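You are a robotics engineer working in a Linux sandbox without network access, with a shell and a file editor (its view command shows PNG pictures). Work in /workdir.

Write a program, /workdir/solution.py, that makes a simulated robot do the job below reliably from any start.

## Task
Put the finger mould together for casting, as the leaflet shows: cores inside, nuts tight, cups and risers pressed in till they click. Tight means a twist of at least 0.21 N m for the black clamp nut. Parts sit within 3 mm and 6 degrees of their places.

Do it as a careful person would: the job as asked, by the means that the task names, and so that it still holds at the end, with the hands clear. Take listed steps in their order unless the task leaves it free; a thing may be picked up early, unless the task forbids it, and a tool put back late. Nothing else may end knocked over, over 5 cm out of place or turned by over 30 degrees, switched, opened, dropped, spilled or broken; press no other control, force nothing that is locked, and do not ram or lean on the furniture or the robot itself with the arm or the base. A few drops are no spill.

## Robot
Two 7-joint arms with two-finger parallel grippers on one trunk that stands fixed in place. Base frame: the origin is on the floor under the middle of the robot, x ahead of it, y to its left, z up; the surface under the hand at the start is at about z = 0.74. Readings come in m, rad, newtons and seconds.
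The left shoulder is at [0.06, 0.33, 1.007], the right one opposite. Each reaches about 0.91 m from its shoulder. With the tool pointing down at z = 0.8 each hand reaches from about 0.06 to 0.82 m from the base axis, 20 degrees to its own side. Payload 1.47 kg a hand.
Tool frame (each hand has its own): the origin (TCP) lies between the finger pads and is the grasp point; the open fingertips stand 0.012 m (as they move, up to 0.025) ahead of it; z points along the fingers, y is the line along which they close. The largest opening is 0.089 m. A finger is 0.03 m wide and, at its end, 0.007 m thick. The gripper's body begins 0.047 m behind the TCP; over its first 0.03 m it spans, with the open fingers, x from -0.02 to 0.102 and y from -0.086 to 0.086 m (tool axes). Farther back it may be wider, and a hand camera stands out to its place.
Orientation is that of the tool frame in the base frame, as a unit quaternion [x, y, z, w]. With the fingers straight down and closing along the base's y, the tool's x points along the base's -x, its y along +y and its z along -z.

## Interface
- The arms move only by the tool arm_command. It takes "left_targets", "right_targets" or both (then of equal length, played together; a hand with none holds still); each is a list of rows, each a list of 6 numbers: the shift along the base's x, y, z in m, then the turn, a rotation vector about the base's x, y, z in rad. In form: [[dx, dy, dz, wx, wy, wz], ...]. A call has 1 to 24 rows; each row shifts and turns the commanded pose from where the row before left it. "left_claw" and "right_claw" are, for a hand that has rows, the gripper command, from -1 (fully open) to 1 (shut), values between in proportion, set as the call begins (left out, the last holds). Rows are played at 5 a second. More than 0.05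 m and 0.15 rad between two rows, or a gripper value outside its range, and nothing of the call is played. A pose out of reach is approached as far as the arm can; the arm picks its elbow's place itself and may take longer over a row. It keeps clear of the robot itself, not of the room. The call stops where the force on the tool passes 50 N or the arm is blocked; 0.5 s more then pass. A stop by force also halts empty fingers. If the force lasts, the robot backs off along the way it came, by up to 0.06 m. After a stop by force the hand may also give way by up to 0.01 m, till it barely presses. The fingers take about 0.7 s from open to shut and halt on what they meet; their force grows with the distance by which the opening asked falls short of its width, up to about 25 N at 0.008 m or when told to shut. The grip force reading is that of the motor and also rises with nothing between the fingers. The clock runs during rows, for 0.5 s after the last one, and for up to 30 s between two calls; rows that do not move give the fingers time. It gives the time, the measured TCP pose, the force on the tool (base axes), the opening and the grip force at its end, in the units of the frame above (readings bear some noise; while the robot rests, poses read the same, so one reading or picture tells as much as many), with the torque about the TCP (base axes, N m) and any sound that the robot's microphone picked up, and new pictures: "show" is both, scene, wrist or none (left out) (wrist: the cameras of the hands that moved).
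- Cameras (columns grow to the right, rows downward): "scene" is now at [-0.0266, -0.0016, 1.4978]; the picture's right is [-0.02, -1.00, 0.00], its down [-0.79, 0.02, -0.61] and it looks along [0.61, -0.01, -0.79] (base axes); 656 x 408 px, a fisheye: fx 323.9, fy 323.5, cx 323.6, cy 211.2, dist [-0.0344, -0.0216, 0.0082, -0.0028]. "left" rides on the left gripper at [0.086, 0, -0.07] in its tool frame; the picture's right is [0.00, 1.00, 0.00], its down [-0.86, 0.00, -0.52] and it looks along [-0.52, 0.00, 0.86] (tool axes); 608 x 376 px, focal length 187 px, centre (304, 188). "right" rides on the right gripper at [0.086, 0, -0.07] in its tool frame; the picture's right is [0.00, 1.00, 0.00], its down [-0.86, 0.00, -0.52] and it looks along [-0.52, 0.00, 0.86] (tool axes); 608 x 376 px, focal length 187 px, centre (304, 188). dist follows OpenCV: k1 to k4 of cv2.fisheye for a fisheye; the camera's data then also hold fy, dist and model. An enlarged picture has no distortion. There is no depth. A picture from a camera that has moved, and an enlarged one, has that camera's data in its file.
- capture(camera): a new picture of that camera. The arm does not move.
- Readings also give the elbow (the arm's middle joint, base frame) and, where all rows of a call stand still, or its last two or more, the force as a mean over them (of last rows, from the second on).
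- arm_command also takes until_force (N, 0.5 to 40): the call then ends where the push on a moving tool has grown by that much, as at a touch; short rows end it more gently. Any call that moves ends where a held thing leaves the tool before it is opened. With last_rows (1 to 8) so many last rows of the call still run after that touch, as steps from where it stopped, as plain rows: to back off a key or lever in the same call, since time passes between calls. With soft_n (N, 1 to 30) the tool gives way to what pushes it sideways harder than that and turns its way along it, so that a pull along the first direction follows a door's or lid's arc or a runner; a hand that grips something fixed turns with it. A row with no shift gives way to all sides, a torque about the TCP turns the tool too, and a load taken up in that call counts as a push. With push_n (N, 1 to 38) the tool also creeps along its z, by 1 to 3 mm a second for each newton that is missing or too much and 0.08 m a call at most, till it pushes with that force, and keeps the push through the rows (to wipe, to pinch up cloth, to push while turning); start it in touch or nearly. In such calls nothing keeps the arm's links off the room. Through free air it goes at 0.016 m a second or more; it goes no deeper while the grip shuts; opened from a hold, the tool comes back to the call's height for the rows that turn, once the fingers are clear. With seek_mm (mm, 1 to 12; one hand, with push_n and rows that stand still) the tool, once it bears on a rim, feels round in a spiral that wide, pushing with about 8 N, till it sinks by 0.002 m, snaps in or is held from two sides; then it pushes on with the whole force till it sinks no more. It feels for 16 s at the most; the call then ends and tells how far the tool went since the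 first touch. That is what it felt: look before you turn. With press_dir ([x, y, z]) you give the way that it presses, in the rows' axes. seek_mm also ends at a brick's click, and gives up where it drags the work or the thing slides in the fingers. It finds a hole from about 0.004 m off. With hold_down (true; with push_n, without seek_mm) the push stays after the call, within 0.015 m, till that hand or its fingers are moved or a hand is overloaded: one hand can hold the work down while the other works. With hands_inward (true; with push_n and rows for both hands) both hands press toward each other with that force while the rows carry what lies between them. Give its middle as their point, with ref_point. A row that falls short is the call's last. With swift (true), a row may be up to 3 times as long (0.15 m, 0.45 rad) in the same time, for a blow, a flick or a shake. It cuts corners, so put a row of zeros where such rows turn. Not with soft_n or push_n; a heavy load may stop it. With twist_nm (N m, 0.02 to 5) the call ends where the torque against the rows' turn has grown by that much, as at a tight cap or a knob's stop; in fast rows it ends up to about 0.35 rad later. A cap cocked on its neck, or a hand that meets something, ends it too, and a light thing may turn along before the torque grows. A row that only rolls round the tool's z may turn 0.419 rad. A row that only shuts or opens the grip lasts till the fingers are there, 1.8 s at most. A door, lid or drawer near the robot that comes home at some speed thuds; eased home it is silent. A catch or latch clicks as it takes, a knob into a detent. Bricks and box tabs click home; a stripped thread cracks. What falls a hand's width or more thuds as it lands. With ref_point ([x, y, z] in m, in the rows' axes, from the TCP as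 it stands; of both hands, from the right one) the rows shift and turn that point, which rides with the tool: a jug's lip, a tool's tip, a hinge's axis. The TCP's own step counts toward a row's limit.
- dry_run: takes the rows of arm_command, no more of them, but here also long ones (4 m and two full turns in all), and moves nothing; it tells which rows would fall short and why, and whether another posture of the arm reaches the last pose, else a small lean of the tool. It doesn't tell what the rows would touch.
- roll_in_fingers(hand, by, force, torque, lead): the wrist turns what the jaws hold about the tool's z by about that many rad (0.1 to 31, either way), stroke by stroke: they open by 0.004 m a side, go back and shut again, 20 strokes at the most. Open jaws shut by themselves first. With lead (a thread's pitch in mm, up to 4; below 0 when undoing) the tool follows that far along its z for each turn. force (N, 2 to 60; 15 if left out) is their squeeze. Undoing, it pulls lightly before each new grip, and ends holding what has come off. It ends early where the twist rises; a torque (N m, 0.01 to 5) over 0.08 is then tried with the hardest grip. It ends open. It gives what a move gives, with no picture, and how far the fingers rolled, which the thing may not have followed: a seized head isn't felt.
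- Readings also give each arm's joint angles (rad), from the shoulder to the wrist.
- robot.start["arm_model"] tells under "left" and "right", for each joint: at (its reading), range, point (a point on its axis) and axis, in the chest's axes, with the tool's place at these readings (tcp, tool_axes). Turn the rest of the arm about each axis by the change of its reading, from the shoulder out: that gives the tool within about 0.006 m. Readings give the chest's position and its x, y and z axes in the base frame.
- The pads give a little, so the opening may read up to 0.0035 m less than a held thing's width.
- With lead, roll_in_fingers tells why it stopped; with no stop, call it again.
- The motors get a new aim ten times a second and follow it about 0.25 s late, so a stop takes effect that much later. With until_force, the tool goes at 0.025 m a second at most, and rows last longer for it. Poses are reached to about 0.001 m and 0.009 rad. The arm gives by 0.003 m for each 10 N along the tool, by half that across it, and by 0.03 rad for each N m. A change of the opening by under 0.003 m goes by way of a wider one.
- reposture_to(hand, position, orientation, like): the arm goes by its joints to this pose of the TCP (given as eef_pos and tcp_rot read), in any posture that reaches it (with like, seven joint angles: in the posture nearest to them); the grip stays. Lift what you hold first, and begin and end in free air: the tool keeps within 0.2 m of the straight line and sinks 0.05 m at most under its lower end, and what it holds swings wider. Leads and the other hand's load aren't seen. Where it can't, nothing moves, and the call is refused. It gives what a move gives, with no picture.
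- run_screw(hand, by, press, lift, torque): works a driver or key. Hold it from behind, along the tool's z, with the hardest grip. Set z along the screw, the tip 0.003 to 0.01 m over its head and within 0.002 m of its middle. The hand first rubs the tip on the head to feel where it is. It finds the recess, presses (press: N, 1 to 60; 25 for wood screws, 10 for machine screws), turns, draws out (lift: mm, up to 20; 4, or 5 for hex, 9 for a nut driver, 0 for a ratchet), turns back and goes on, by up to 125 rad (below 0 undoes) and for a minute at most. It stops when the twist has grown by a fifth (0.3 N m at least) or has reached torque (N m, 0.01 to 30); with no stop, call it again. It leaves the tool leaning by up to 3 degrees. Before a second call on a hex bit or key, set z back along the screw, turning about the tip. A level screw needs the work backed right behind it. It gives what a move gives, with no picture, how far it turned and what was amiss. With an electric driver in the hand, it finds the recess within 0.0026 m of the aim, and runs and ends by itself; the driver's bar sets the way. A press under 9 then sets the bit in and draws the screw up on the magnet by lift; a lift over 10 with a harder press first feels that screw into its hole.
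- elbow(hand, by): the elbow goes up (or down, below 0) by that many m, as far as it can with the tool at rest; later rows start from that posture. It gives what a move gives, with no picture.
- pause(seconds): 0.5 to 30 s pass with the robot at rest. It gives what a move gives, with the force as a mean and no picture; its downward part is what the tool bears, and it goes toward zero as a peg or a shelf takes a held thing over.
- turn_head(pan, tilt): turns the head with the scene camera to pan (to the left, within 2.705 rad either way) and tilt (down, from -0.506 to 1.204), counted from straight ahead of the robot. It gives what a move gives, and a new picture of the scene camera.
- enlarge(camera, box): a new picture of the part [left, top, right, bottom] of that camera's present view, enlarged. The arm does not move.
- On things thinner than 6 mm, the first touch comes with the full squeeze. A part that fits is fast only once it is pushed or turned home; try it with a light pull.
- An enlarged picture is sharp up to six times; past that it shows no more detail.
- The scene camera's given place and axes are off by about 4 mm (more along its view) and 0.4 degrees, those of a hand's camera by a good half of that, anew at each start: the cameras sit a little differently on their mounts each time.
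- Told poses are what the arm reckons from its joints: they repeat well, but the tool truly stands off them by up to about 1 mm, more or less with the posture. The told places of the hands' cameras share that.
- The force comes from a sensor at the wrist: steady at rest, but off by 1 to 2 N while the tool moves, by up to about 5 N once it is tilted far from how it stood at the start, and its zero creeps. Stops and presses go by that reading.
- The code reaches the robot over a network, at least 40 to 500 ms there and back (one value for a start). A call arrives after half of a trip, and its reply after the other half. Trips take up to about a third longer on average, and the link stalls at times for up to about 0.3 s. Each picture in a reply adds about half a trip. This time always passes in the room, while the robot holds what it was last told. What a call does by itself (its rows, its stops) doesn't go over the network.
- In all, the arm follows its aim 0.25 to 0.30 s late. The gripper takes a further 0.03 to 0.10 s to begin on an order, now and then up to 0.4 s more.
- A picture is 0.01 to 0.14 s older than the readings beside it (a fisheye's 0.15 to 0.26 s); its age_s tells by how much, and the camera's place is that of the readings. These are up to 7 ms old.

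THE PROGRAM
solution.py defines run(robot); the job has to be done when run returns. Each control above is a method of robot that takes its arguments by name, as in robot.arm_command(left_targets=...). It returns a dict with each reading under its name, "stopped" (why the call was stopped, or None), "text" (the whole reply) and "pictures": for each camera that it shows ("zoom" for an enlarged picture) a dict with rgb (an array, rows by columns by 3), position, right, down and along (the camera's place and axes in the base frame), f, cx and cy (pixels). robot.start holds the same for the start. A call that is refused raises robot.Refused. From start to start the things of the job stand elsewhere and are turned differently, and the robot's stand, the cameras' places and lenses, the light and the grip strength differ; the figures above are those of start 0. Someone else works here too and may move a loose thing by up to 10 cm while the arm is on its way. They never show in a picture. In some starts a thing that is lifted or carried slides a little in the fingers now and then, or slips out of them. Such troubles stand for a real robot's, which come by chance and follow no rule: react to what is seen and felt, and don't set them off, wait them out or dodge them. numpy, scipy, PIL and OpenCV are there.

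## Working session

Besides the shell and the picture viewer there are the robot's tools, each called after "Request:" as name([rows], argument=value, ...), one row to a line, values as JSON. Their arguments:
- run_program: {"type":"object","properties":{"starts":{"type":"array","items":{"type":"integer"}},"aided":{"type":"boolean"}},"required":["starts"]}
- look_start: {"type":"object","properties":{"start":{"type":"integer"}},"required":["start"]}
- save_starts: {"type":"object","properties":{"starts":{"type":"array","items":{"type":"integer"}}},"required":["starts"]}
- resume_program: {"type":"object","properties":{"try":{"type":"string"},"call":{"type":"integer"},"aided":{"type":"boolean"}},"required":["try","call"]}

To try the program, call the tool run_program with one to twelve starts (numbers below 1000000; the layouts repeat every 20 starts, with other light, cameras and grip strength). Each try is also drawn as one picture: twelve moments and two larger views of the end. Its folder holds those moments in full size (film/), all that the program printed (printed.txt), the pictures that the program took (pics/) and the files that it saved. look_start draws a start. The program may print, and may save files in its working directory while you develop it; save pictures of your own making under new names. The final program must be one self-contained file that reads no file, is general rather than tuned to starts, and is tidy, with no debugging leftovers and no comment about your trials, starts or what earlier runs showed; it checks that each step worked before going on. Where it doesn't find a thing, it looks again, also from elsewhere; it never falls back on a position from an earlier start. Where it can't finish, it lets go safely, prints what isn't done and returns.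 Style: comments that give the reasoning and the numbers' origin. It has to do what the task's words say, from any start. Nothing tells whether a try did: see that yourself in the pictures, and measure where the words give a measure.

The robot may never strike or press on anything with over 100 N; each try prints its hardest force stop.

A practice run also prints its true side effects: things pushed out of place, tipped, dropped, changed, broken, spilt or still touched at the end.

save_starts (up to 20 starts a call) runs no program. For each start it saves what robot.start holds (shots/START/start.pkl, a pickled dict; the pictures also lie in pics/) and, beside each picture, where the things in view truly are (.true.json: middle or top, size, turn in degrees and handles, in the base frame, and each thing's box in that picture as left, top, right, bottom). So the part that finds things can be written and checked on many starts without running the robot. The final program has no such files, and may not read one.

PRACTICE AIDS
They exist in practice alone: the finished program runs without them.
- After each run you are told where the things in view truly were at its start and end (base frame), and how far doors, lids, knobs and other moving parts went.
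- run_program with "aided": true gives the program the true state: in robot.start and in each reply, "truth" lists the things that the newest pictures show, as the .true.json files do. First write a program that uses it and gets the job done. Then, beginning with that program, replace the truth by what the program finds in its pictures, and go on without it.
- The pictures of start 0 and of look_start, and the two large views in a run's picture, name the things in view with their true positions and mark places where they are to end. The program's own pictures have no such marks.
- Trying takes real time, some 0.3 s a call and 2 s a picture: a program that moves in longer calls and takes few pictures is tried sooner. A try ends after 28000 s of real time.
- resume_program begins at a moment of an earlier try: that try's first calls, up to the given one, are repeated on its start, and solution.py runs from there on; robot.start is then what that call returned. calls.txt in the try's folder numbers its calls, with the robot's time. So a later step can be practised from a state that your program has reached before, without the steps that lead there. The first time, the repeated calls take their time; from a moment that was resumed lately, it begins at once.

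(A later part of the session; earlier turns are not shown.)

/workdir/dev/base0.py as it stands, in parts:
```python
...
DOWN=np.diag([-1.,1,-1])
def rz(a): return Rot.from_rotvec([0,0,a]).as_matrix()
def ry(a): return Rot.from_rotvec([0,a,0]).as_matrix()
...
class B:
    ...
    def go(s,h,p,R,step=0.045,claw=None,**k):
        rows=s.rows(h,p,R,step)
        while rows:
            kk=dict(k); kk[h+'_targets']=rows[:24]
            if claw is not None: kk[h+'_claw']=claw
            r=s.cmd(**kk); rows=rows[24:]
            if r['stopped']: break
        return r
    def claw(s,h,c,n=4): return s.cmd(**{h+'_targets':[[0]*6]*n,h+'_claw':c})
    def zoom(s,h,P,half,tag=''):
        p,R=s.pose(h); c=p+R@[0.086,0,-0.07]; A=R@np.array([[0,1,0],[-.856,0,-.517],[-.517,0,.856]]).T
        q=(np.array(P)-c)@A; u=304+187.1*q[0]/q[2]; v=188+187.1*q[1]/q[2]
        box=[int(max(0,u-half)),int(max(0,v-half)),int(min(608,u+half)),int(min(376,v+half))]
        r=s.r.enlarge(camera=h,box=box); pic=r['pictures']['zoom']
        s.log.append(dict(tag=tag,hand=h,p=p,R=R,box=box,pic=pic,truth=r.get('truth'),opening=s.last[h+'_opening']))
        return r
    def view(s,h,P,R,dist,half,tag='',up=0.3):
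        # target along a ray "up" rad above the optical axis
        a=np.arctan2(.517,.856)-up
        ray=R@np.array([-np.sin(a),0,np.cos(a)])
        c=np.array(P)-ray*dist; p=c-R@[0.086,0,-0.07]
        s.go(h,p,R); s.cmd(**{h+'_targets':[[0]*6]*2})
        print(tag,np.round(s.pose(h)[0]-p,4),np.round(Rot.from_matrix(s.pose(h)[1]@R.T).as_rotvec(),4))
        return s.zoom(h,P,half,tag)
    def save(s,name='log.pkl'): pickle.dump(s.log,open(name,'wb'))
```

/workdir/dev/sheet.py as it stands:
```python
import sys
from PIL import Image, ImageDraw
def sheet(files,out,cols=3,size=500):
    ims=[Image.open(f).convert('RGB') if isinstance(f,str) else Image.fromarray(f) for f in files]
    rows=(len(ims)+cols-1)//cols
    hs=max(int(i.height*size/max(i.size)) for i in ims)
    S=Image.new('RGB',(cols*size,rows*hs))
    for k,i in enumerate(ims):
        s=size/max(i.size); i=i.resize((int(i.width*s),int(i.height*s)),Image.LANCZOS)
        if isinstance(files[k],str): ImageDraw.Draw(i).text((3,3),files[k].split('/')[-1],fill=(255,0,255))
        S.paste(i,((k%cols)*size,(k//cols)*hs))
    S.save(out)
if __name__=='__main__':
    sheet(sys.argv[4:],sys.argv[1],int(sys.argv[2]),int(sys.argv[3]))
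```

View /workdir/pics/a.png

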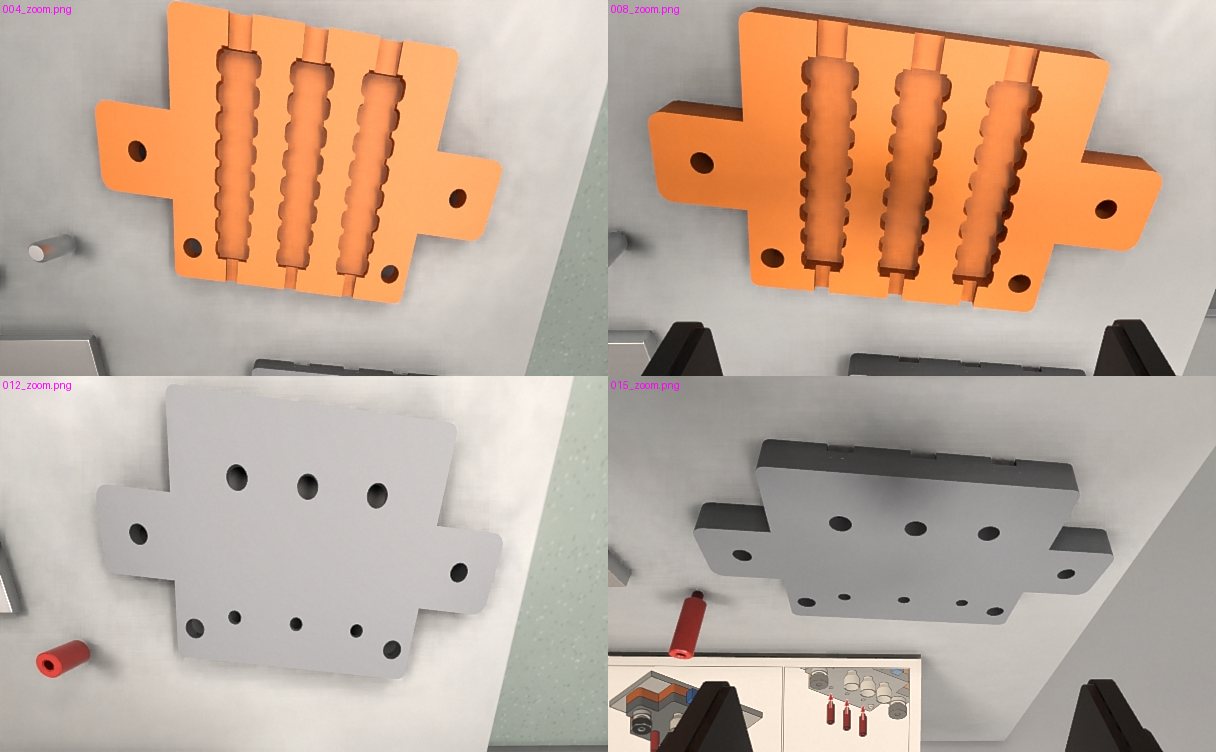

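View /workdir/pics/b.png

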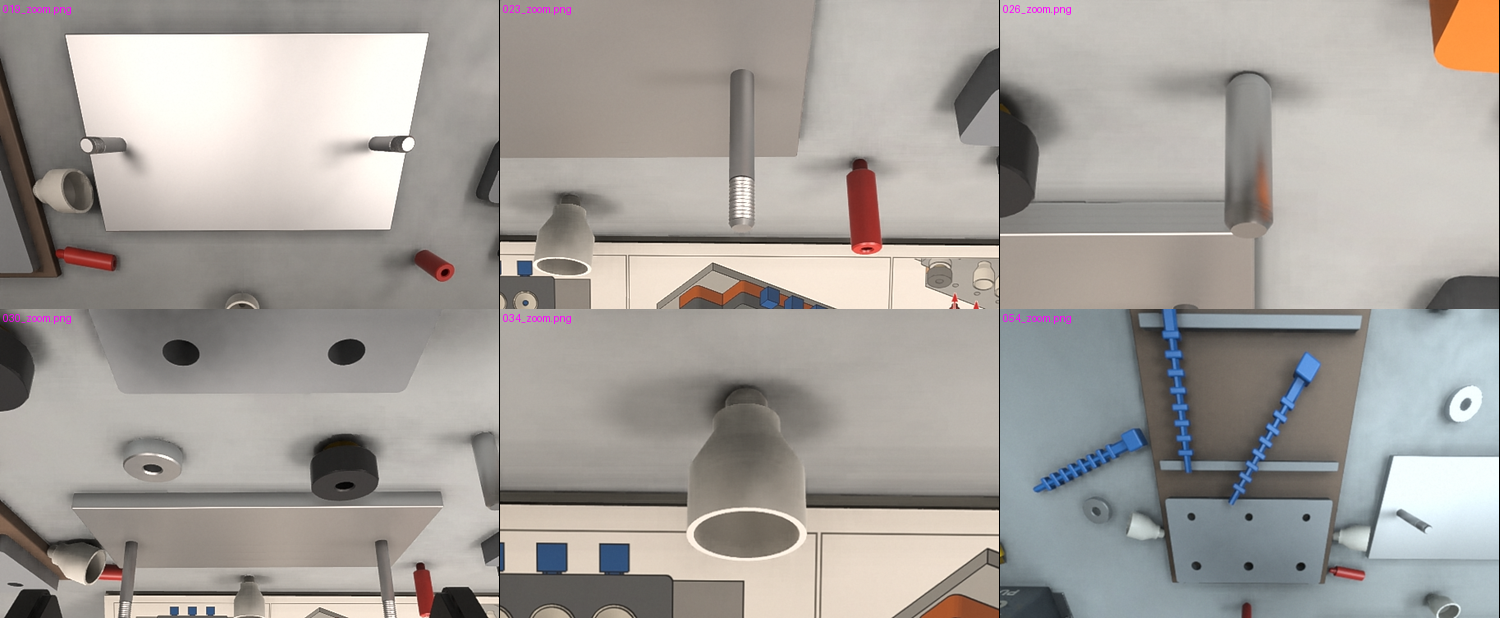

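View /workdir/pics/c.png

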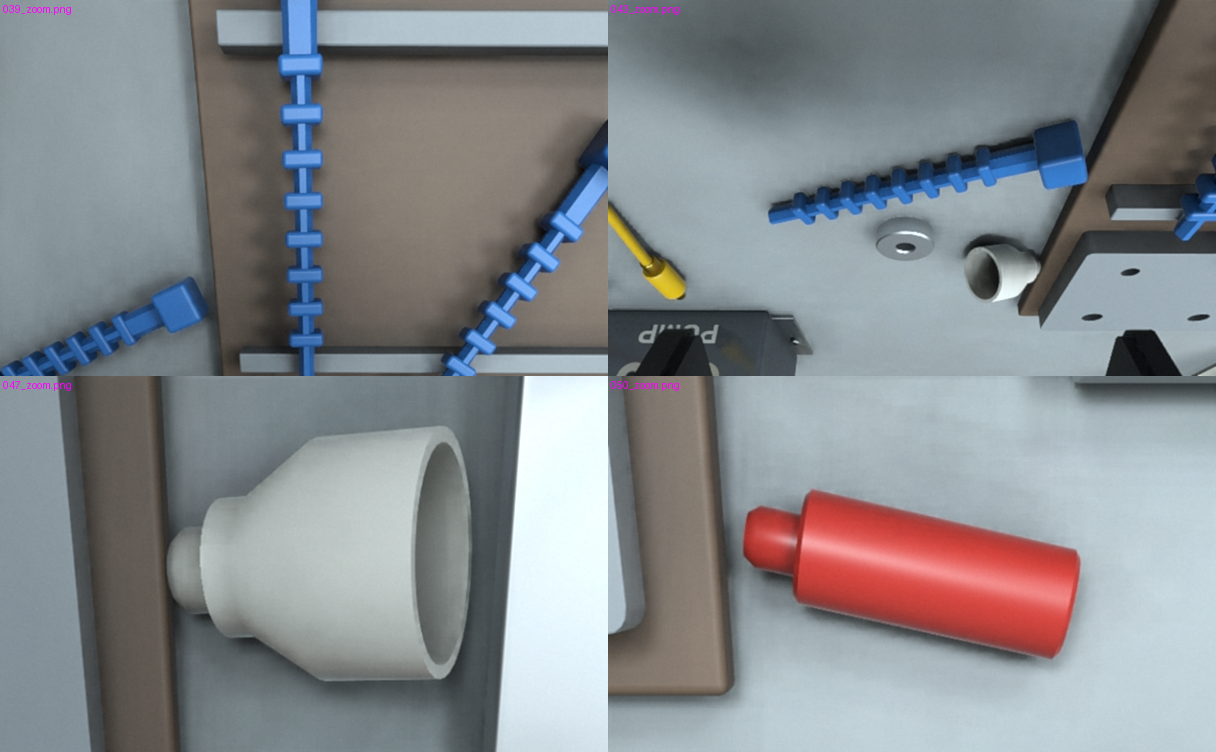

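```bash
cd /workdir; cat > dev/meas.py <<'EOF'
import numpy as np, cv2, pickle, json
from PIL import Image
def load(f):
    d=json.load(open(f.replace('.png','.json'))); d={k:(np.array(v) if isinstance(v,list) else v) for k,v in d.items()}; d['rgb']=np.array(Image.open(f).convert('RGB')); return d
def proj(p,P):
    q=(P-p['position'])@np.array([p['right'],p['down'],p['along']]).T
    return np.stack([p['cx']+p['f']*q[...,0]/q[...,2]-.5,p['cy']+p['f']*q[...,1]/q[...,2]-.5],-1)
def rect(p,O,ex,ey,w,h,s,grid=10,gamma=1):
    u=(np.arange(int(w*s))-int(w*s)//2)/s; v=(np.arange(int(h*s))-int(h*s)//2)/s
    U,V=np.meshgrid(u,v); P=np.array(O)+(U[...,None]*np.array(ex)-V[...,None]*np.array(ey))/1000
    uv=proj(p,P).astype(np.float32); im=cv2.remap(p['rgb'],uv[...,0],uv[...,1],cv2.INTER_CUBIC)
    im=(255*(im/255)**gamma).astype(np.uint8)
    o=im.copy()
    for g in np.arange(-300,300,grid):
        x=int(round(g*s))+len(u)//2; y=len(v)//2-int(round(g*s))
        cv2.line(o,(x,0),(x,len(v)),(0,255,0),1); cv2.line(o,(0,y),(len(u),y),(0,255,0),1)
    im=cv2.addWeighted(im,.75,o,.25,0)
    for g in np.arange(-300,300,grid):
        x=int(round(g*s))+len(u)//2; y=len(v)//2-int(round(g*s))
        cv2.putText(im,str(g),(x-8,10),0,.33,(255,0,255)); cv2.putText(im,str(g),(0,y+3),0,.33,(255,0,255))
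    return im
def axes(yaw):
    a=np.radians(yaw); return np.array([np.cos(a),np.sin(a),0]),np.array([-np.sin(a),np.cos(a),0])
EOF
cat > /tmp/m1.py <<'EOF'
import sys; sys.path.insert(0,'dev')
from meas import *
P='runs/003_start0/pics/'
a=rect(load(P+'004_zoom.png'),[.381,.246,.756],*axes(-97),220,130,5.5)
b=rect(load(P+'012_zoom.png'),[.551,.273,.756],*axes(-96),220,130,5.5)
Image.fromarray(np.vstack([a,b])).save('pics/a.png')
for f,O,yaw in [('004',[.381,.246,.756],-97),('012',[.551,.273,.756],-96)]:
    p=load(P+f+'_zoom.png'); s=10
    im=rect(p,O,*axes(yaw),220,130,s,grid=1000)
    g=im[...,0].astype(np.float32); bg=cv2.medianBlur(im[...,0].copy(),201).astype(np.float32)
    n,l,st,c=cv2.connectedComponentsWithStats((g<bg*.75).astype(np.uint8))
    for i in range(1,n):
        if 1500<st[i,4]<12000: print(f,np.round([(c[i,0]-1100)/s,(650-c[i,1])/s],2),st[i,2:4]/s,round(2*np.sqrt(st[i,4]/np.pi)/s,2))
EOF
python3 /tmp/m1.py
```

```text
004 [-53.98  43.31] [10.1 10.2] 10.02
004 [55.39 42.77] [10.2 10.3] 10.13
004 [-2.69 39.32] [18.9 21.8] 10.06
004 [68.05 23.7 ] [ 9.5 10.5] 7.27
004 [-67.02  23.85] [9.3 8.6] 6.7
004 [-7.61  7.92] [ 4.1 31.8] 10.3
004 [25.09 18.45] [2.9 8.9] 4.73
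004 [25.07  7.44] [2.6 8.1] 4.68
004 [-80.57   2.43] [9.  8.9] 8.92
004 [81.59  1.61] [9.1 9. ] 9.0
004 [24.85 -3.89] [2.5 8.2] 4.49
004 [ -7.84 -15.19] [4.  9.3] 5.74
004 [ 24.89 -15.05] [2.7 8.3] 4.7
004 [-66.85 -19.16] [7.5 8.2] 6.07
004 [ 67.14 -24.56] [ 9.  23.7] 9.02
004 [ -7.85 -26.23] [ 4.  11.7] 5.97
004 [ 25.03 -26.42] [3.1 8.6] 5.17
004 [ -0.63 -38.99] [20.4 11.1] 10.05
012 [-54.02  43.71] [10.2 10.2] 10.15
012 [55.39 43.77] [10.2 10.2] 10.13
012 [33.89 35.94] [7.1 7.2] 7.05
012 [-32.55  35.91] [7.1 7.1] 7.03
012 [ 0.66 35.91] [7.1 7.1] 7.01
012 [71.89 23.8 ] [21.4 13.4] 8.43
012 [-68.71  22.6 ] [13.7  4.3] 5.58
012 [-80.39   2.7 ] [9.3 9. ] 8.98
012 [81.78  2.77] [9.1 9. ] 9.01
012 [ 66.48 -24.13] [ 3.3 20.3] 7.11
012 [-32.52 -24.65] [10.1 10.1] 9.97
012 [  0.71 -24.63] [10.  10.1] 9.97
012 [ 33.91 -24.62] [10.1 10. ] 10.0
```

View /workdir/pics/a.png

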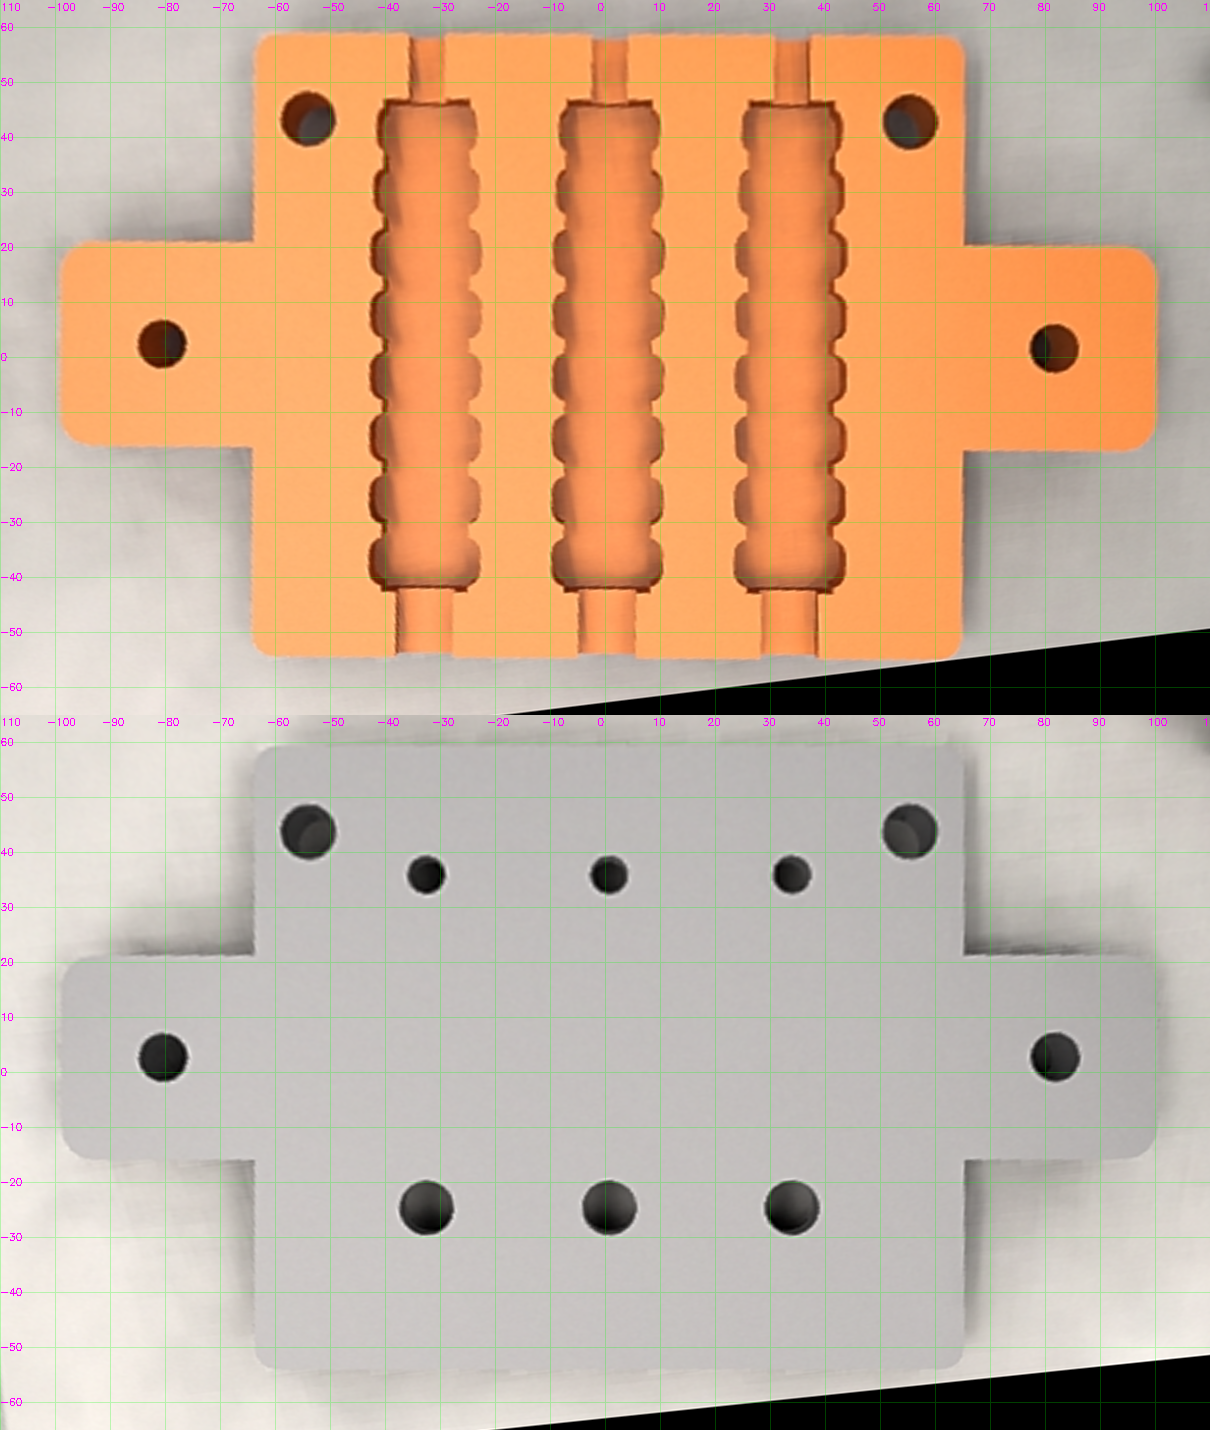

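```bash
cd /workdir
cat dev/base0.py > solution.py; cat >> solution.py <<'EOF'
def run(robot):
    b=B(robot); t0=time.time()
    b.go('right',[0.35,-0.45,1.05],DOWN)
    L='left'; G=[0.551,0.273,0.756]
    for yaw,tilt,d,up in [(0,0,.2,.3),(0,0,.32,.3),(0.9,0,.2,.3),(-0.9,0,.2,.3),(-1.8,0,.2,.3),(0,0,.19,-.1),(0,0.5,.2,.1),(0,-.4,.2,.1),(0,0,.2,.3)]:
        b.view(L,G,rz(yaw)@DOWN@ry(-tilt),d,int(187*.085/d),'cal',up=up)
    # side views
    b.view(L,[0.415,0.109,0.758],rz(-1.57)@DOWN@ry(-0.7),0.17,30,'dowel',up=-0.0)
    b.view(L,[0.421,0.047,0.75],DOWN@ry(-0.75),0.2,30,'nut',up=-0.0)
    b.view(L,[0.421,0.047,0.75],DOWN,0.17,30,'nut',up=0.3)
    b.view(L,[0.428,-0.046,0.745],DOWN,0.17,30,'washer',up=0.3)
    b.view(L,[0.525,0.088,0.78],DOWN,0.17,40,'stud',up=0.0)
    b.view(L,[0.525,0.005,0.75],DOWN,0.22,100,'plate',up=0.0)
    b.view(L,[0.33,0.0,0.75],DOWN,0.2,60,'block',up=0.3)
    b.go(L,[0.45,0.3,1.0],DOWN)
    H='right'; K=[0.55,-0.24,0.76]
    for yaw,tilt,d,up in [(0,0,.2,.3),(0,0,.32,.3),(0.9,0,.2,.3),(1.8,0,.2,.3),(-0.7,0,.2,.3),(0,0,.19,-.1),(0,0.5,.2,.1),(0,-.4,.2,.1)]:
        b.view(H,K,rz(yaw)@DOWN@ry(-tilt),d,int(187*.085/d),'calR',up=up)
    C=[0.418,-0.299,0.767]
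    b.view(H,C,rz(1.6)@DOWN,0.17,55,'coretop',up=0.543)
    b.view(H,C,rz(1.6)@DOWN@ry(-0.75),0.18,50,'coreside',up=0.0)
    b.view(H,[0.37,-0.3,0.767],rz(1.6)@DOWN@ry(-0.75),0.18,30,'coreside',up=0.0)
    b.view(H,[0.37,-0.3,0.767],DOWN@ry(-0.75),0.18,30,'coreend',up=0.0)
    b.view(H,[0.47,-0.24,0.75],DOWN,0.36,120,'rack',up=0.3)
    b.view(H,[0.47,-0.24,0.75],rz(1.57)@DOWN@ry(-0.4),0.3,90,'rack',up=0.0)
    # fingers
    b.go(H,[0.45,-0.12,0.95],DOWN)
    Rl=rz(-1.57)@DOWN@ry(-1.03)
    for hand_yaw in [0,1.57]:
      b.go(H,[0.45,-0.12,0.95],rz(hand_yaw)@DOWN)
      for c in ([-1,-0.5,0,0.3,0.6,0.8,1] if hand_yaw else [-1,1]):
        b.claw(H,c,6)
        print(c,b.last['right_opening'],b.last['right_gripper_force'])
        if c==-1: b.view(L,[0.45,-0.12,0.99],Rl,0.3,100,'fingers_side',up=0.0)
        else: b.zoom(L,[0.45,-0.12,0.99],100,'fingers_side')
    b.save(); print(time.time()-t0)
EOF
```

```text
(no output)
```

Request:
run_program(starts=[0])

```text
start 0: the program ran to its end; ended at 169 s after 117 calls; force stops 0; side effects: none; picture: runs/004_start0/film.png
truly, at the start (base frame, m): clamp plate middle [0.525, 0.005, 0.773], turned -90.0 degrees; orange mould half middle [0.381, 0.246, 0.748], turned -97.0 degrees; grey mould half middle [0.551, 0.273, 0.748], turned -96.0 degrees; finger core middle [0.418, -0.299, 0.767], turned -88.0 degrees; finger core middle [0.456, -0.224, 0.766], turned -121.0 degrees; finger core middle [0.481, -0.402, 0.748], turned -158.0 degrees; steel dowel middle [0.415, 0.109, 0.758], turned 147.0 degrees; clamp washer middle [0.428, -0.046, 0.744], turned -143.0 degrees; steel dowel middle [0.316, 0.081, 0.758], turned -54.0 degrees; clamp washer middle [0.527, -0.405, 0.744], turned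 -173.0 degrees; pouring cup middle [0.553, -0.126, 0.751], turned -167.0 degrees; vent riser middle [0.601, 0.14, 0.761], turned 0.0 degrees; pouring cup middle [0.637, 0.0, 0.758], turned -18.0 degrees; vent riser middle [0.651, -0.242, 0.761], turned -28.0 degrees; pouring cup middle [0.545, -0.352, 0.752], turned -34.0 degrees; vent riser middle [0.6, -0.12, 0.746], turned -11.0 degrees
truly, at the end (base frame, m): clamp plate middle [0.525, 0.005, 0.773], turned -90.0 degrees; orange mould half middle [0.381, 0.246, 0.748], turned -97.0 degrees; grey mould half middle [0.551, 0.273, 0.748], turned -96.0 degrees; finger core middle [0.418, -0.299, 0.767], turned -88.0 degrees; finger core middle [0.456, -0.224, 0.766], turned -121.0 degrees; finger core middle [0.481, -0.402, 0.748], turned -158.0 degrees; steel dowel middle [0.415, 0.109, 0.758], turned 147.0 degrees; clamp washer middle [0.428, -0.046, 0.744], turned -143.0 degrees; steel dowel middle [0.316, 0.081, 0.758], turned -54.0 degrees; clamp washer middle [0.527, -0.405, 0.744], turned -173.0 degrees; pouring cup middle [0.553, -0.126, 0.751], turned -167.0 degrees; vent riser middle [0.601, 0.14, 0.761], turned 0.0 degrees; pouring cup middle [0.637, 0.0, 0.758], turned -18.0 degrees; vent riser middle [0.651, -0.242, 0.761], turned -28.0 degrees; pouring cup middle [0.545, -0.352, 0.752], turned -34.0 degrees; vent riser middle [0.6, -0.12, 0.746], turned -11.0 degrees
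cal [-0.0002  0.0007 -0.    ] [0. 0. 0.]
cal [ 0.0002 -0.0002 -0.0002] [0. 0. 0.]
cal [0.0007 0.0006 0.0003] [-0.0018 -0.0009  0.0005]
cal [-0.0024 -0.0002 -0.    ] [ 0.0027 -0.0035  0.013 ]
cal [ 0.0297  0.007  -0.    ] [-3.00e-04 -2.90e-03  9.13e-01]
cal [ 0.0001  0.0002 -0.0005] [ 0.004  0.004 -0.004]
cal [0.0006 0.0001 0.0002] [-0.0082 -0.0011 -0.    ]
cal [-0.0002  0.0001  0.0002] [ 0.0008  0.0007 -0.0063]
cal [ 0.0001  0.0002 -0.0002] [0.    0.    0.002]
dowel [0.0661 0.042  0.0261] [0.2092 0.2137 0.5927]
nut [-0.0001 -0.0006 -0.0007] [ 0.0022  0.0046 -0.0056]
nut [-0.0001 -0.0001  0.0006] [0.002 0.002 0.   ]
washer [-0.0004  0.0005 -0.0007] [-0.004 -0.004  0.002]
stud [0.0005 0.0002 0.001 ] [0.004 0.004 0.   ]
plate [-0.0004  0.     -0.0005] [-0.002 -0.002  0.   ]
block [ 0.0003 -0.      0.0001] [-0.002 -0.002  0.   ]
calR [-0.0001 -0.0002  0.0003] [0.    0.    0.002]
calR [ 0.0003  0.0004 -0.0001] [0. 0. 0.]
calR [-0.0003 -0.0003 -0.    ] [-0.0009  0.0018 -0.0049]
calR [ 0.0304 -0.0067  0.0001] [-0.0016  0.0013 -0.862 ]
calR [-0.0002  0.0004 -0.    ] [0.     0.     0.0021]
calR [ 0.0005 -0.0004  0.0001] [ 0.    -0.004 -0.004]
calR [0.0006 0.0003 0.0001] [-0.001   0.0028  0.0039]
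calR [ 0.0002  0.0003 -0.    ] [-0.0043  0.0007 -0.0012]
coretop [ 0.0507 -0.0081 -0.002 ] [-0.087   0.0929 -0.4512]
coreside [0.0464 0.1402 0.0413] [-0.8279  0.2373 -0.396 ]
coreside [0.0944 0.1412 0.0413] [-0.8279  0.2373 -0.396 ]
coreend [0.0399 0.0196 0.0097] [-0.1075  0.1997  0.2732]
rack [-0.0001 -0.0004  0.    ] [ 0.002 -0.002  0.   ]
rack [-0.0001  0.0585  0.0565] [-0.1369  0.1315 -0.6475]
-1 0.0888 0.2
fingers_side [-0.0013  0.0504 -0.0047] [0.1924 0.1866 0.3374]
1 0.0 20.5
-1 0.0888 0.2
fingers_side [-0.0014  0.048  -0.0044] [0.1924 0.1866 0.3374]
-0.5 0.0667 0.0
0 0.0449 0.1
0.3 0.0307 0.0
0.6 0.0182 0.1
0.8 0.0079 0.0
1 0.0 20.6
175.8743999004364
```

```bash
cd /workdir; cat > /tmp/v.py <<'EOF'
import sys,pickle; sys.path.insert(0,'dev')
from sheet import sheet
L=pickle.load(open('runs/004_start0/log.pkl','rb'))
print([(i,l['tag']) for i,l in enumerate(L)])
sheet([L[i]['pic']['rgb'] for i in [10,11,12,13,14,15,24,28,29]],'pics/a.png',3,500)
sheet([L[i]['pic']['rgb'] for i in [30,31,32,34,36,38]],'pics/b.png',3,500)
EOF
python3 /tmp/v.py
```

```text
[(0, 'cal'), (1, 'cal'), (2, 'cal'), (3, 'cal'), (4, 'cal'), (5, 'cal'), (6, 'cal'), (7, 'cal'), (8, 'cal'), (9, 'dowel'), (10, 'nut'), (11, 'nut'), (12, 'washer'), (13, 'stud'), (14, 'plate'), (15, 'block'), (16, 'calR'), (17, 'calR'), (18, 'calR'), (19, 'calR'), (20, 'calR'), (21, 'calR'), (22, 'calR'), (23, 'calR'), (24, 'coretop'), (25, 'coreside'), (26, 'coreside'), (27, 'coreend'), (28, 'rack'), (29, 'rack'), (30, 'fingers_side'), (31, 'fingers_side'), (32, 'fingers_side'), (33, 'fingers_side'), (34, 'fingers_side'), (35, 'fingers_side'), (36, 'fingers_side'), (37, 'fingers_side'), (38, 'fingers_side')]
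```

View /workdir/pics/a.png

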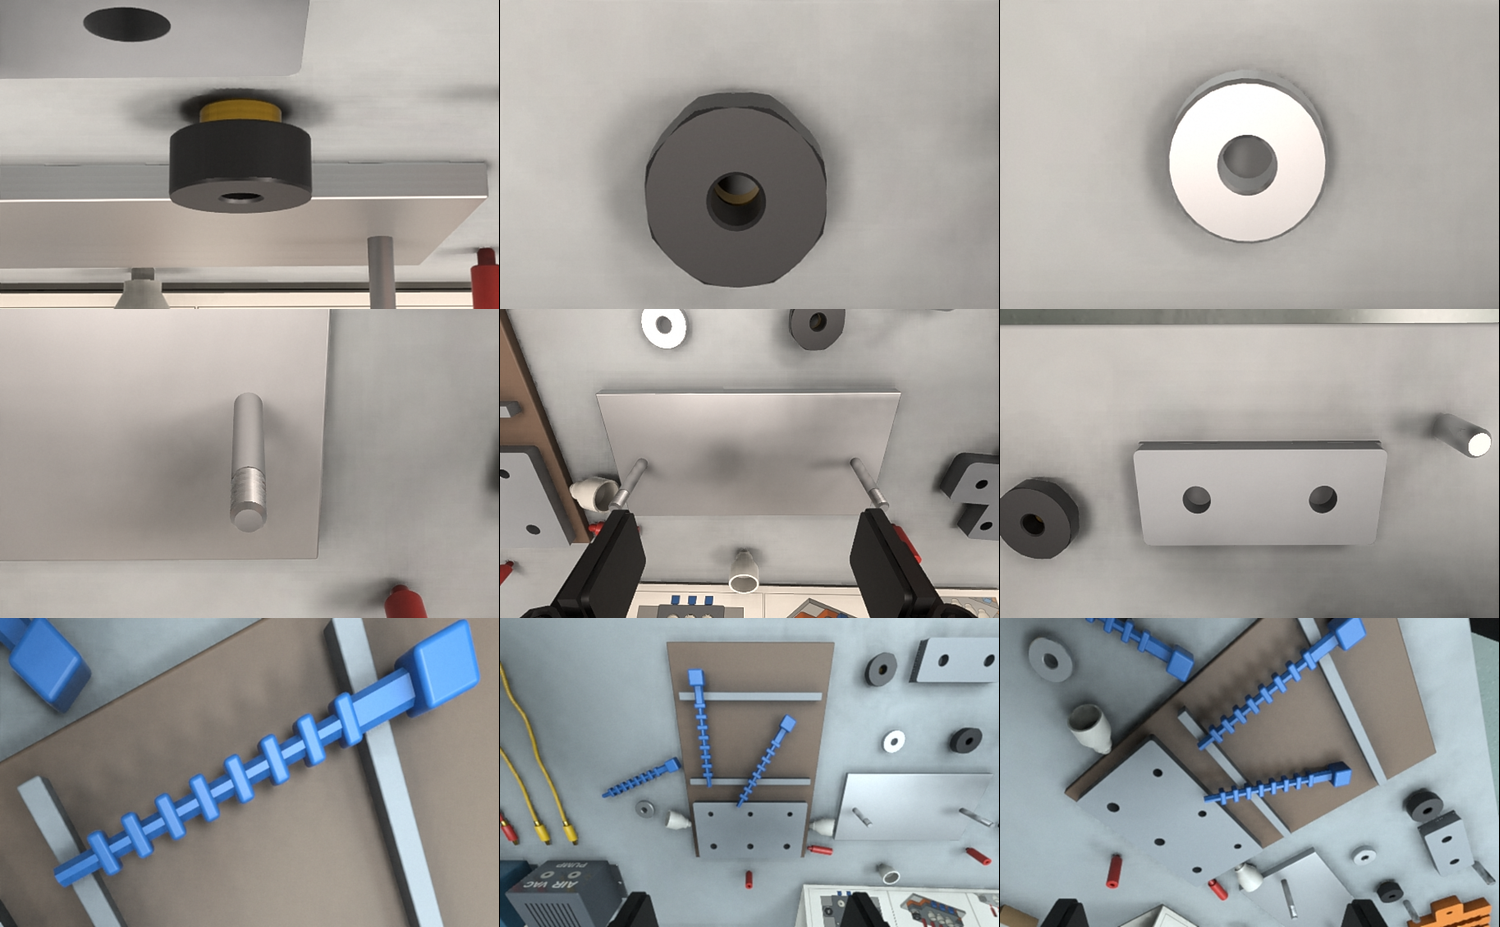

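View /workdir/pics/b.png

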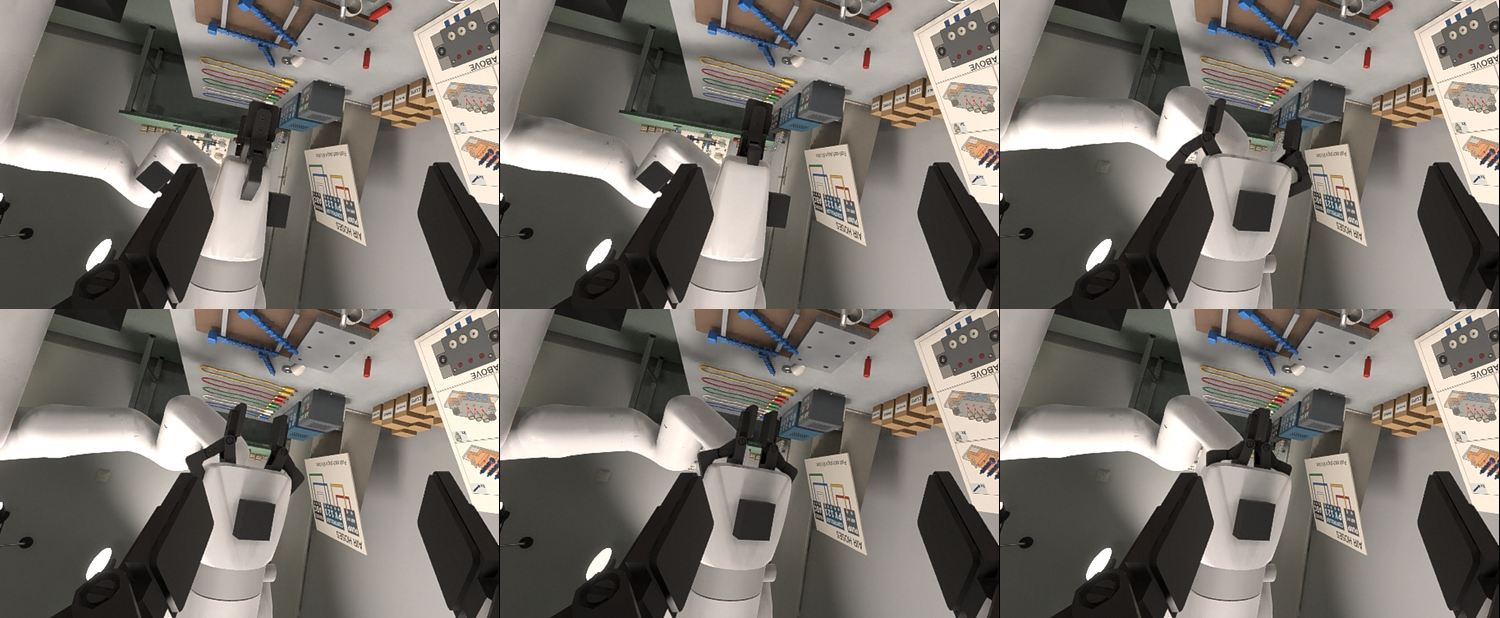

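```bash
mkdir -p /workdir/src; cd /workdir; cat > src/a_geometry.py <<'EOF'
import cv2
import numpy as np
from scipy import ndimage, optimize
from scipy.spatial.transform import Rotation

MM = 0.001
EX, EY, EZ = np.eye(3)
TABLE = 0.740


# ---------------------------------------------------------------------------
# Poses are 4 x 4 matrices, in metres, in the base frame unless named otherwise.
# ---------------------------------------------------------------------------

def unit(v):
    v = np.asarray(v, float)
    return v / np.maximum(np.linalg.norm(v, axis=-1, keepdims=True), 1e-12)


def turn(rotvec):
    return cv2.Rodrigues(np.asarray(rotvec, float))[0]


def rotvec(R):
    return Rotation.from_matrix(R).as_rotvec()


def pose(p=(0, 0, 0), R=np.eye(3)):
    T = np.eye(4)
    T[:3, :3], T[:3, 3] = R, p
    return T


def flat(x, y, z, yaw=0.0):
    return pose((x, y, z), turn(EZ * yaw))


def inverse(T):
    return pose(-T[:3, :3].T @ T[:3, 3], T[:3, :3].T)


def carry(T, points):
    return np.asarray(points) @ T[:3, :3].T + T[:3, 3]


def shifted(T, by):
    return pose(T[:3, 3] + by, T[:3, :3])


def turned(T, by, about=None):
    about = T[:3, 3] if about is None else about
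    R = turn(by)
    return pose(about + R @ (T[:3, 3] - about), R @ T[:3, :3])


def yaw_of(T):
    return np.arctan2(T[1, 0], T[0, 0])


def wrap(angle):
    return (angle + np.pi) % (2 * np.pi) - np.pi


def heading(angle):
    return np.array([np.cos(angle), np.sin(angle), 0.0])


def between(a, b):
    """The smallest turn, as a rotation vector, that takes direction a to b."""
    axis = np.cross(a, b)
    return unit(axis) * np.arctan2(np.linalg.norm(axis), np.dot(a, b))


def gap(A, B):
    """Distance and angle between two poses."""
    return np.linalg.norm(A[:3, 3] - B[:3, 3]), np.linalg.norm(rotvec(A[:3, :3] @ B[:3, :3].T))
EOF
cat > /tmp/cal.py <<'EOF'
import sys,pickle; sys.path.insert(0,'dev')
exec(open('src/a_geometry.py').read())
np.set_printoptions(precision=3,suppress=True,linewidth=150)
L=pickle.load(open('runs/004_start0/log.pkl','rb'))
def cam(p,c):
    A=np.array([p['right'],p['down'],p['along']]); U,_,V=np.linalg.svd(A); A=U@V
    return p['position']+c[:3]@A*MM, turn(c[3:6]*MM)@A, p['f']*(1+c[6]*MM)
def proj(p,c,P):
    pos,A,f=cam(p,c); q=(P-pos)@A.T
    return np.stack([p['cx']+f*q[...,0]/q[...,2]-.5,p['cy']+f*q[...,1]/q[...,2]-.5],-1)
def holes(p,c,H,rs):
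    out=[]
    g=cv2.GaussianBlur(p['rgb'].astype(np.float32).mean(2),(0,0),.8)
    for h,r in zip(H,rs):
        h=h.copy(); ok=True
        for it,reach in enumerate([7,3,1.5,1]):
            if it==0:
                s=np.arange(-12,12,.25)*MM; X,Y=np.meshgrid(s,s); uv=proj(p,c,h+np.stack([X,Y,0*X],-1)).astype(np.float32)
                im=cv2.remap(g,uv[...,0],uv[...,1],1,borderValue=255); im=cv2.GaussianBlur(im,(0,0),r/MM*2.5); j,i=np.unravel_index(im.argmin(),im.shape); h+=[s[i],s[j],0]; continue
            a=np.linspace(0,2*np.pi,48,endpoint=False); d=np.stack([np.cos(a),np.sin(a),0*a],-1); s=r+np.linspace(-reach,reach,61)*MM
            uv=proj(p,c,h+d[:,None]*s[None,:,None]).astype(np.float32)
            if uv.min()<2 or uv[...,0].max()>605 or uv[...,1].max()>373: ok=False;break
            v=cv2.remap(g,uv[...,0],uv[...,1],cv2.INTER_CUBIC); k=np.argmax(v[:,4:]-v[:,:-4],1)+2; rr=s[k]
            w=np.ones(48); A=np.c_[d[:,:2],np.ones(48)]
            for _ in range(6):
                x=np.linalg.lstsq(A*w[:,None],rr*w,rcond=None)[0]; e=rr-A@x; w=1/np.sqrt(1+(e/.0001)**2)
            h[:2]+=x[:2]
        out.append((proj(p,c,h),x[2]) if ok and np.median(abs(e))<.00015 else None)
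    return out
GH=np.array([[-83,0],[83,0],[-56,42],[56,42],[-34,-28],[0,-28],[34,-28],[-34,34],[0,34],[34,34]])*MM; GH=np.c_[GH,np.zeros(10)]; GR=np.array([4.6,4.6,5.2,5.2,5.1,5.1,5.1,3.6,3.6,3.6])*MM
T0=flat(.551,.273,.756,np.radians(-96)); c0=np.zeros(7)
P=[l['pic'] for l in L if l['tag']=='cal']
obs=[holes(p,c0,carry(T0,GH),GR) for p in P]
def res(x,free,per):
    c=x[:7].copy(); c[6]*=free; T=flat(.551+x[7]*MM,.273+x[8]*MM,.756+x[9]*MM,np.radians(-96)+x[10]*MM); r=[]
    for k,(p,o) in enumerate(zip(P,obs)):
        d=x[11+6*k:17+6*k]; Tk=shifted(turned(T,d[3:]*MM,p['position']),d[:3]*MM)
        uv=proj(p,c,carry(Tk,GH)); r+=[(uv[i]-q[0])/.15 for i,q in enumerate(o) if q]
    return np.r_[np.concatenate(r),(x[11:].reshape(-1,6)/[per,per,per,per*2,per*2,per*2]).ravel(),x[6]*1e-3]
for free,per in [(0,.01),(1,.01),(0,.3),(1,.3)]:
    s=optimize.least_squares(res,np.zeros(11+6*len(P)),args=(free,per)); n=-6*len(P)-1
    print(free,per,s.x[:7],s.x[7:11],'rms px',np.sqrt(np.mean(s.fun[:n]**2))*.15)
print(s.x[11:].reshape(-1,6)); print([sum(q is not None for q in o) for o in obs])
print([(l['pic']['position']-l['p'])@l['R']*1000 for l in L[:3]])
EOF
python3 /tmp/cal.py
```

```text
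0 0.01 [ 1.31   1.031 -6.025  0.725  1.069 -6.569 -0.   ] [ 0.622  0.729 -0.186 -5.689] rms px 0.2241341181396613
1 0.01 [ 1.311  1.05  -6.09   0.647  1.07  -6.567  0.341] [ 0.623  0.73  -0.185 -5.686] rms px 0.2240921134287404
0 0.3 [ 1.112  1.207 -6.21   0.331 -1.522  0.206 -0.   ] [ 0.632  0.759 -0.007  1.647] rms px 0.08068798186329179
1 0.3 [ 1.108  1.212 -6.062  0.325 -1.528  0.209 -0.76 ] [ 0.63   0.756 -0.     1.649] rms px 0.08030221302561492
[[-0.095 -0.349  0.117 -0.224 -0.14  -0.359]
 [-0.12  -0.043  0.119 -0.161 -0.018 -0.068]
 [ 0.056 -0.103  0.155  0.028 -0.069 -0.137]
 [-0.076 -0.111 -0.124  0.084  0.161 -0.022]
 [-0.009 -0.079 -0.101 -0.162  0.092  0.358]
 [ 0.229  0.309 -0.068  0.356 -0.209  0.092]
 [ 0.05   0.107 -0.16   0.372  0.265 -0.264]
 [ 0.007  0.216 -0.018  0.244 -0.06   0.519]
 [-0.043  0.053  0.081  0.088  0.119 -0.031]]
[10, 10, 9, 10, 10, 9, 8, 10, 10]
[array([ 85.4,   0.3, -69.7]), array([ 85.6,   0.2, -69.7]), array([ 85.332,  -0.094, -69.626])]
```

```bash
cd /workdir; cat > /tmp/cal2.py <<'EOF'
exec(open('/tmp/cal.py').read().split('GH=np')[0])
from PIL import Image
import meas
P=[l['pic'] for l in L if l['tag']=='calR']
im=meas.rect(P[0],[.55,-.24,.759],EX,EY,140,180,3); Image.fromarray(im).save('pics/a.png')
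EOF
python3 /tmp/cal2.py
```

```text
(no output)
```

View /workdir/pics/a.png

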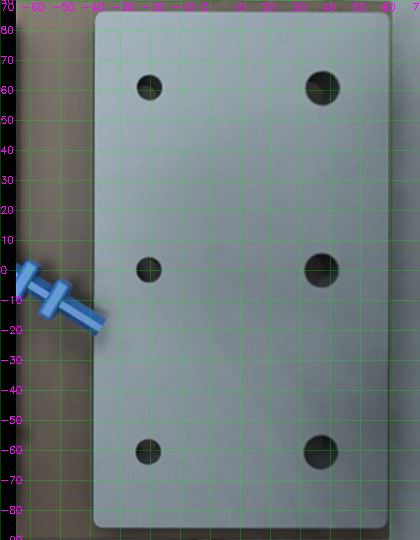

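```bash
cd /workdir; cat > /tmp/cal2.py <<'EOF'
exec(open('/tmp/cal.py').read().split('GH=np')[0])
from PIL import Image
import meas
P=[l['pic'] for l in L if l['tag']=='calR']
H0=np.array([[.53,-.24+y,.759] for y in (-.06,0,.06)]+[[.587,-.24+y,.759] for y in (-.06,0,.06)]); R=[.004]*3+[.0055]*3
obs=[holes(p,np.zeros(7),H0,R) for p in P]
print([sum(q is not None for q in o) for o in obs])
def res(x,per=.3):
    c=np.r_[x[:6],0]; r=[]; H=H0+np.c_[x[6:18].reshape(6,2),np.ones(6)*x[18]]*MM
    for k,(p,o) in enumerate(zip(P,obs)):
        d=x[19+6*k:25+6*k]; Tk=shifted(turned(np.eye(4),d[3:]*MM,p['position']),d[:3]*MM)
        uv=proj(p,c,carry(Tk,H)); r+=[(uv[i]-q[0])/.15 for i,q in enumerate(o) if q]
    return np.r_[np.concatenate(r),(x[19:].reshape(-1,6)/[per,per,per,per*2,per*2,per*2]).ravel()]
s=optimize.least_squares(res,np.zeros(19+6*len(P))+.01,loss='soft_l1'); x=s.x
print(x[:6]); print((H0+np.c_[x[6:18].reshape(6,2),np.ones(6)*x[18]]*MM)*1000); print(x[19:].reshape(-1,6))
CAL={'right':np.r_[x[:6],0],'left':np.array([1.112,1.207,-6.21,.331,-1.522,.206,0])}
pickle.dump(CAL,open('dev/cal0.pkl','wb'))
print([q[1]*1000 for q in holes(P[0],CAL['right'],H0+np.c_[x[6:18].reshape(6,2),np.ones(6)*x[18]]*MM,R)])
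EOF
python3 /tmp/cal2.py
cat >> dev/meas.py <<'EOF'
from scipy.spatial.transform import Rotation as _R
def fixed(l):
    c=pickle.load(open('/workdir/dev/cal0.pkl','rb'))[l['hand']]; p=dict(l['pic'])
    A=np.array([p['right'],p['down'],p['along']]); p['position']=p['position']+c[:3]@A/1000; A=_R.from_rotvec(c[3:6]/1000).as_matrix()@A
    p['right'],p['down'],p['along']=A; return p
def side(p,O,axis,w,h,s,grid=5,gamma=1):
    "rectify on the plane through the axis that faces the camera"
    axis=np.array(axis,float); e=p['position']-O; ex=np.cross(axis,e); ex/=np.linalg.norm(ex)
    return rect(p,O,ex,axis,w,h,s,grid,gamma)
EOF
cat > /tmp/m2.py <<'EOF'
import sys; sys.path.insert(0,'dev')
from meas import *
L=pickle.load(open('runs/004_start0/log.pkl','rb')); K=pickle.load(open('runs/003_start0/log.pkl','rb'))
a=rect(fixed(L[24]),[.418,-.299,.767],*axes(2),140,30,10,5)
b=rect(fixed(L[24]),[.418,-.299,.772],*axes(2),140,30,10,5)
t=np.radians(-158+90)
c=rect(fixed(K[10]),[.481,-.402,.748],[np.cos(t),np.sin(t),0],[0,0,1],140,40,10,5)
Image.fromarray(np.vstack([a,b,c])).save('pics/a.png')
EOF
python3 /tmp/m2.py
```

```text
[6, 6, 5, 5, 6, 6, 5, 6]
[ 0.506 -0.756 -0.491  2.501 -2.214  6.767]
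[[ 529.108 -299.537  761.3  ]
 [ 528.892 -239.51   761.3  ]
 [ 528.697 -179.452  761.3  ]
 [ 586.083 -299.33   761.3  ]
 [ 585.919 -239.345  761.3  ]
 [ 585.738 -179.233  761.3  ]]
[[-0.095  0.091 -0.105 -0.089  0.074  0.298]
 [-0.065  0.321  0.042  0.285  0.037 -0.154]
 [-0.005 -0.009  0.361  0.082 -0.162  0.082]
 [ 0.125 -0.132  0.061  0.007 -0.158  0.441]
 [ 0.032 -0.071 -0.296  0.011  0.051  0.005]
 [ 0.019 -0.005  0.068  0.263  0.043 -0.352]
 [ 0.    -0.273  0.093 -0.03   0.022 -0.581]
 [-0.008  0.105 -0.221  0.067  0.034  0.077]]
[np.float64(4.180648531783246), np.float64(4.105532863451729), np.float64(4.209396576561527), np.float64(5.641818648930384), np.float64(5.593424947609548), np.float64(5.602636397610936)]
```

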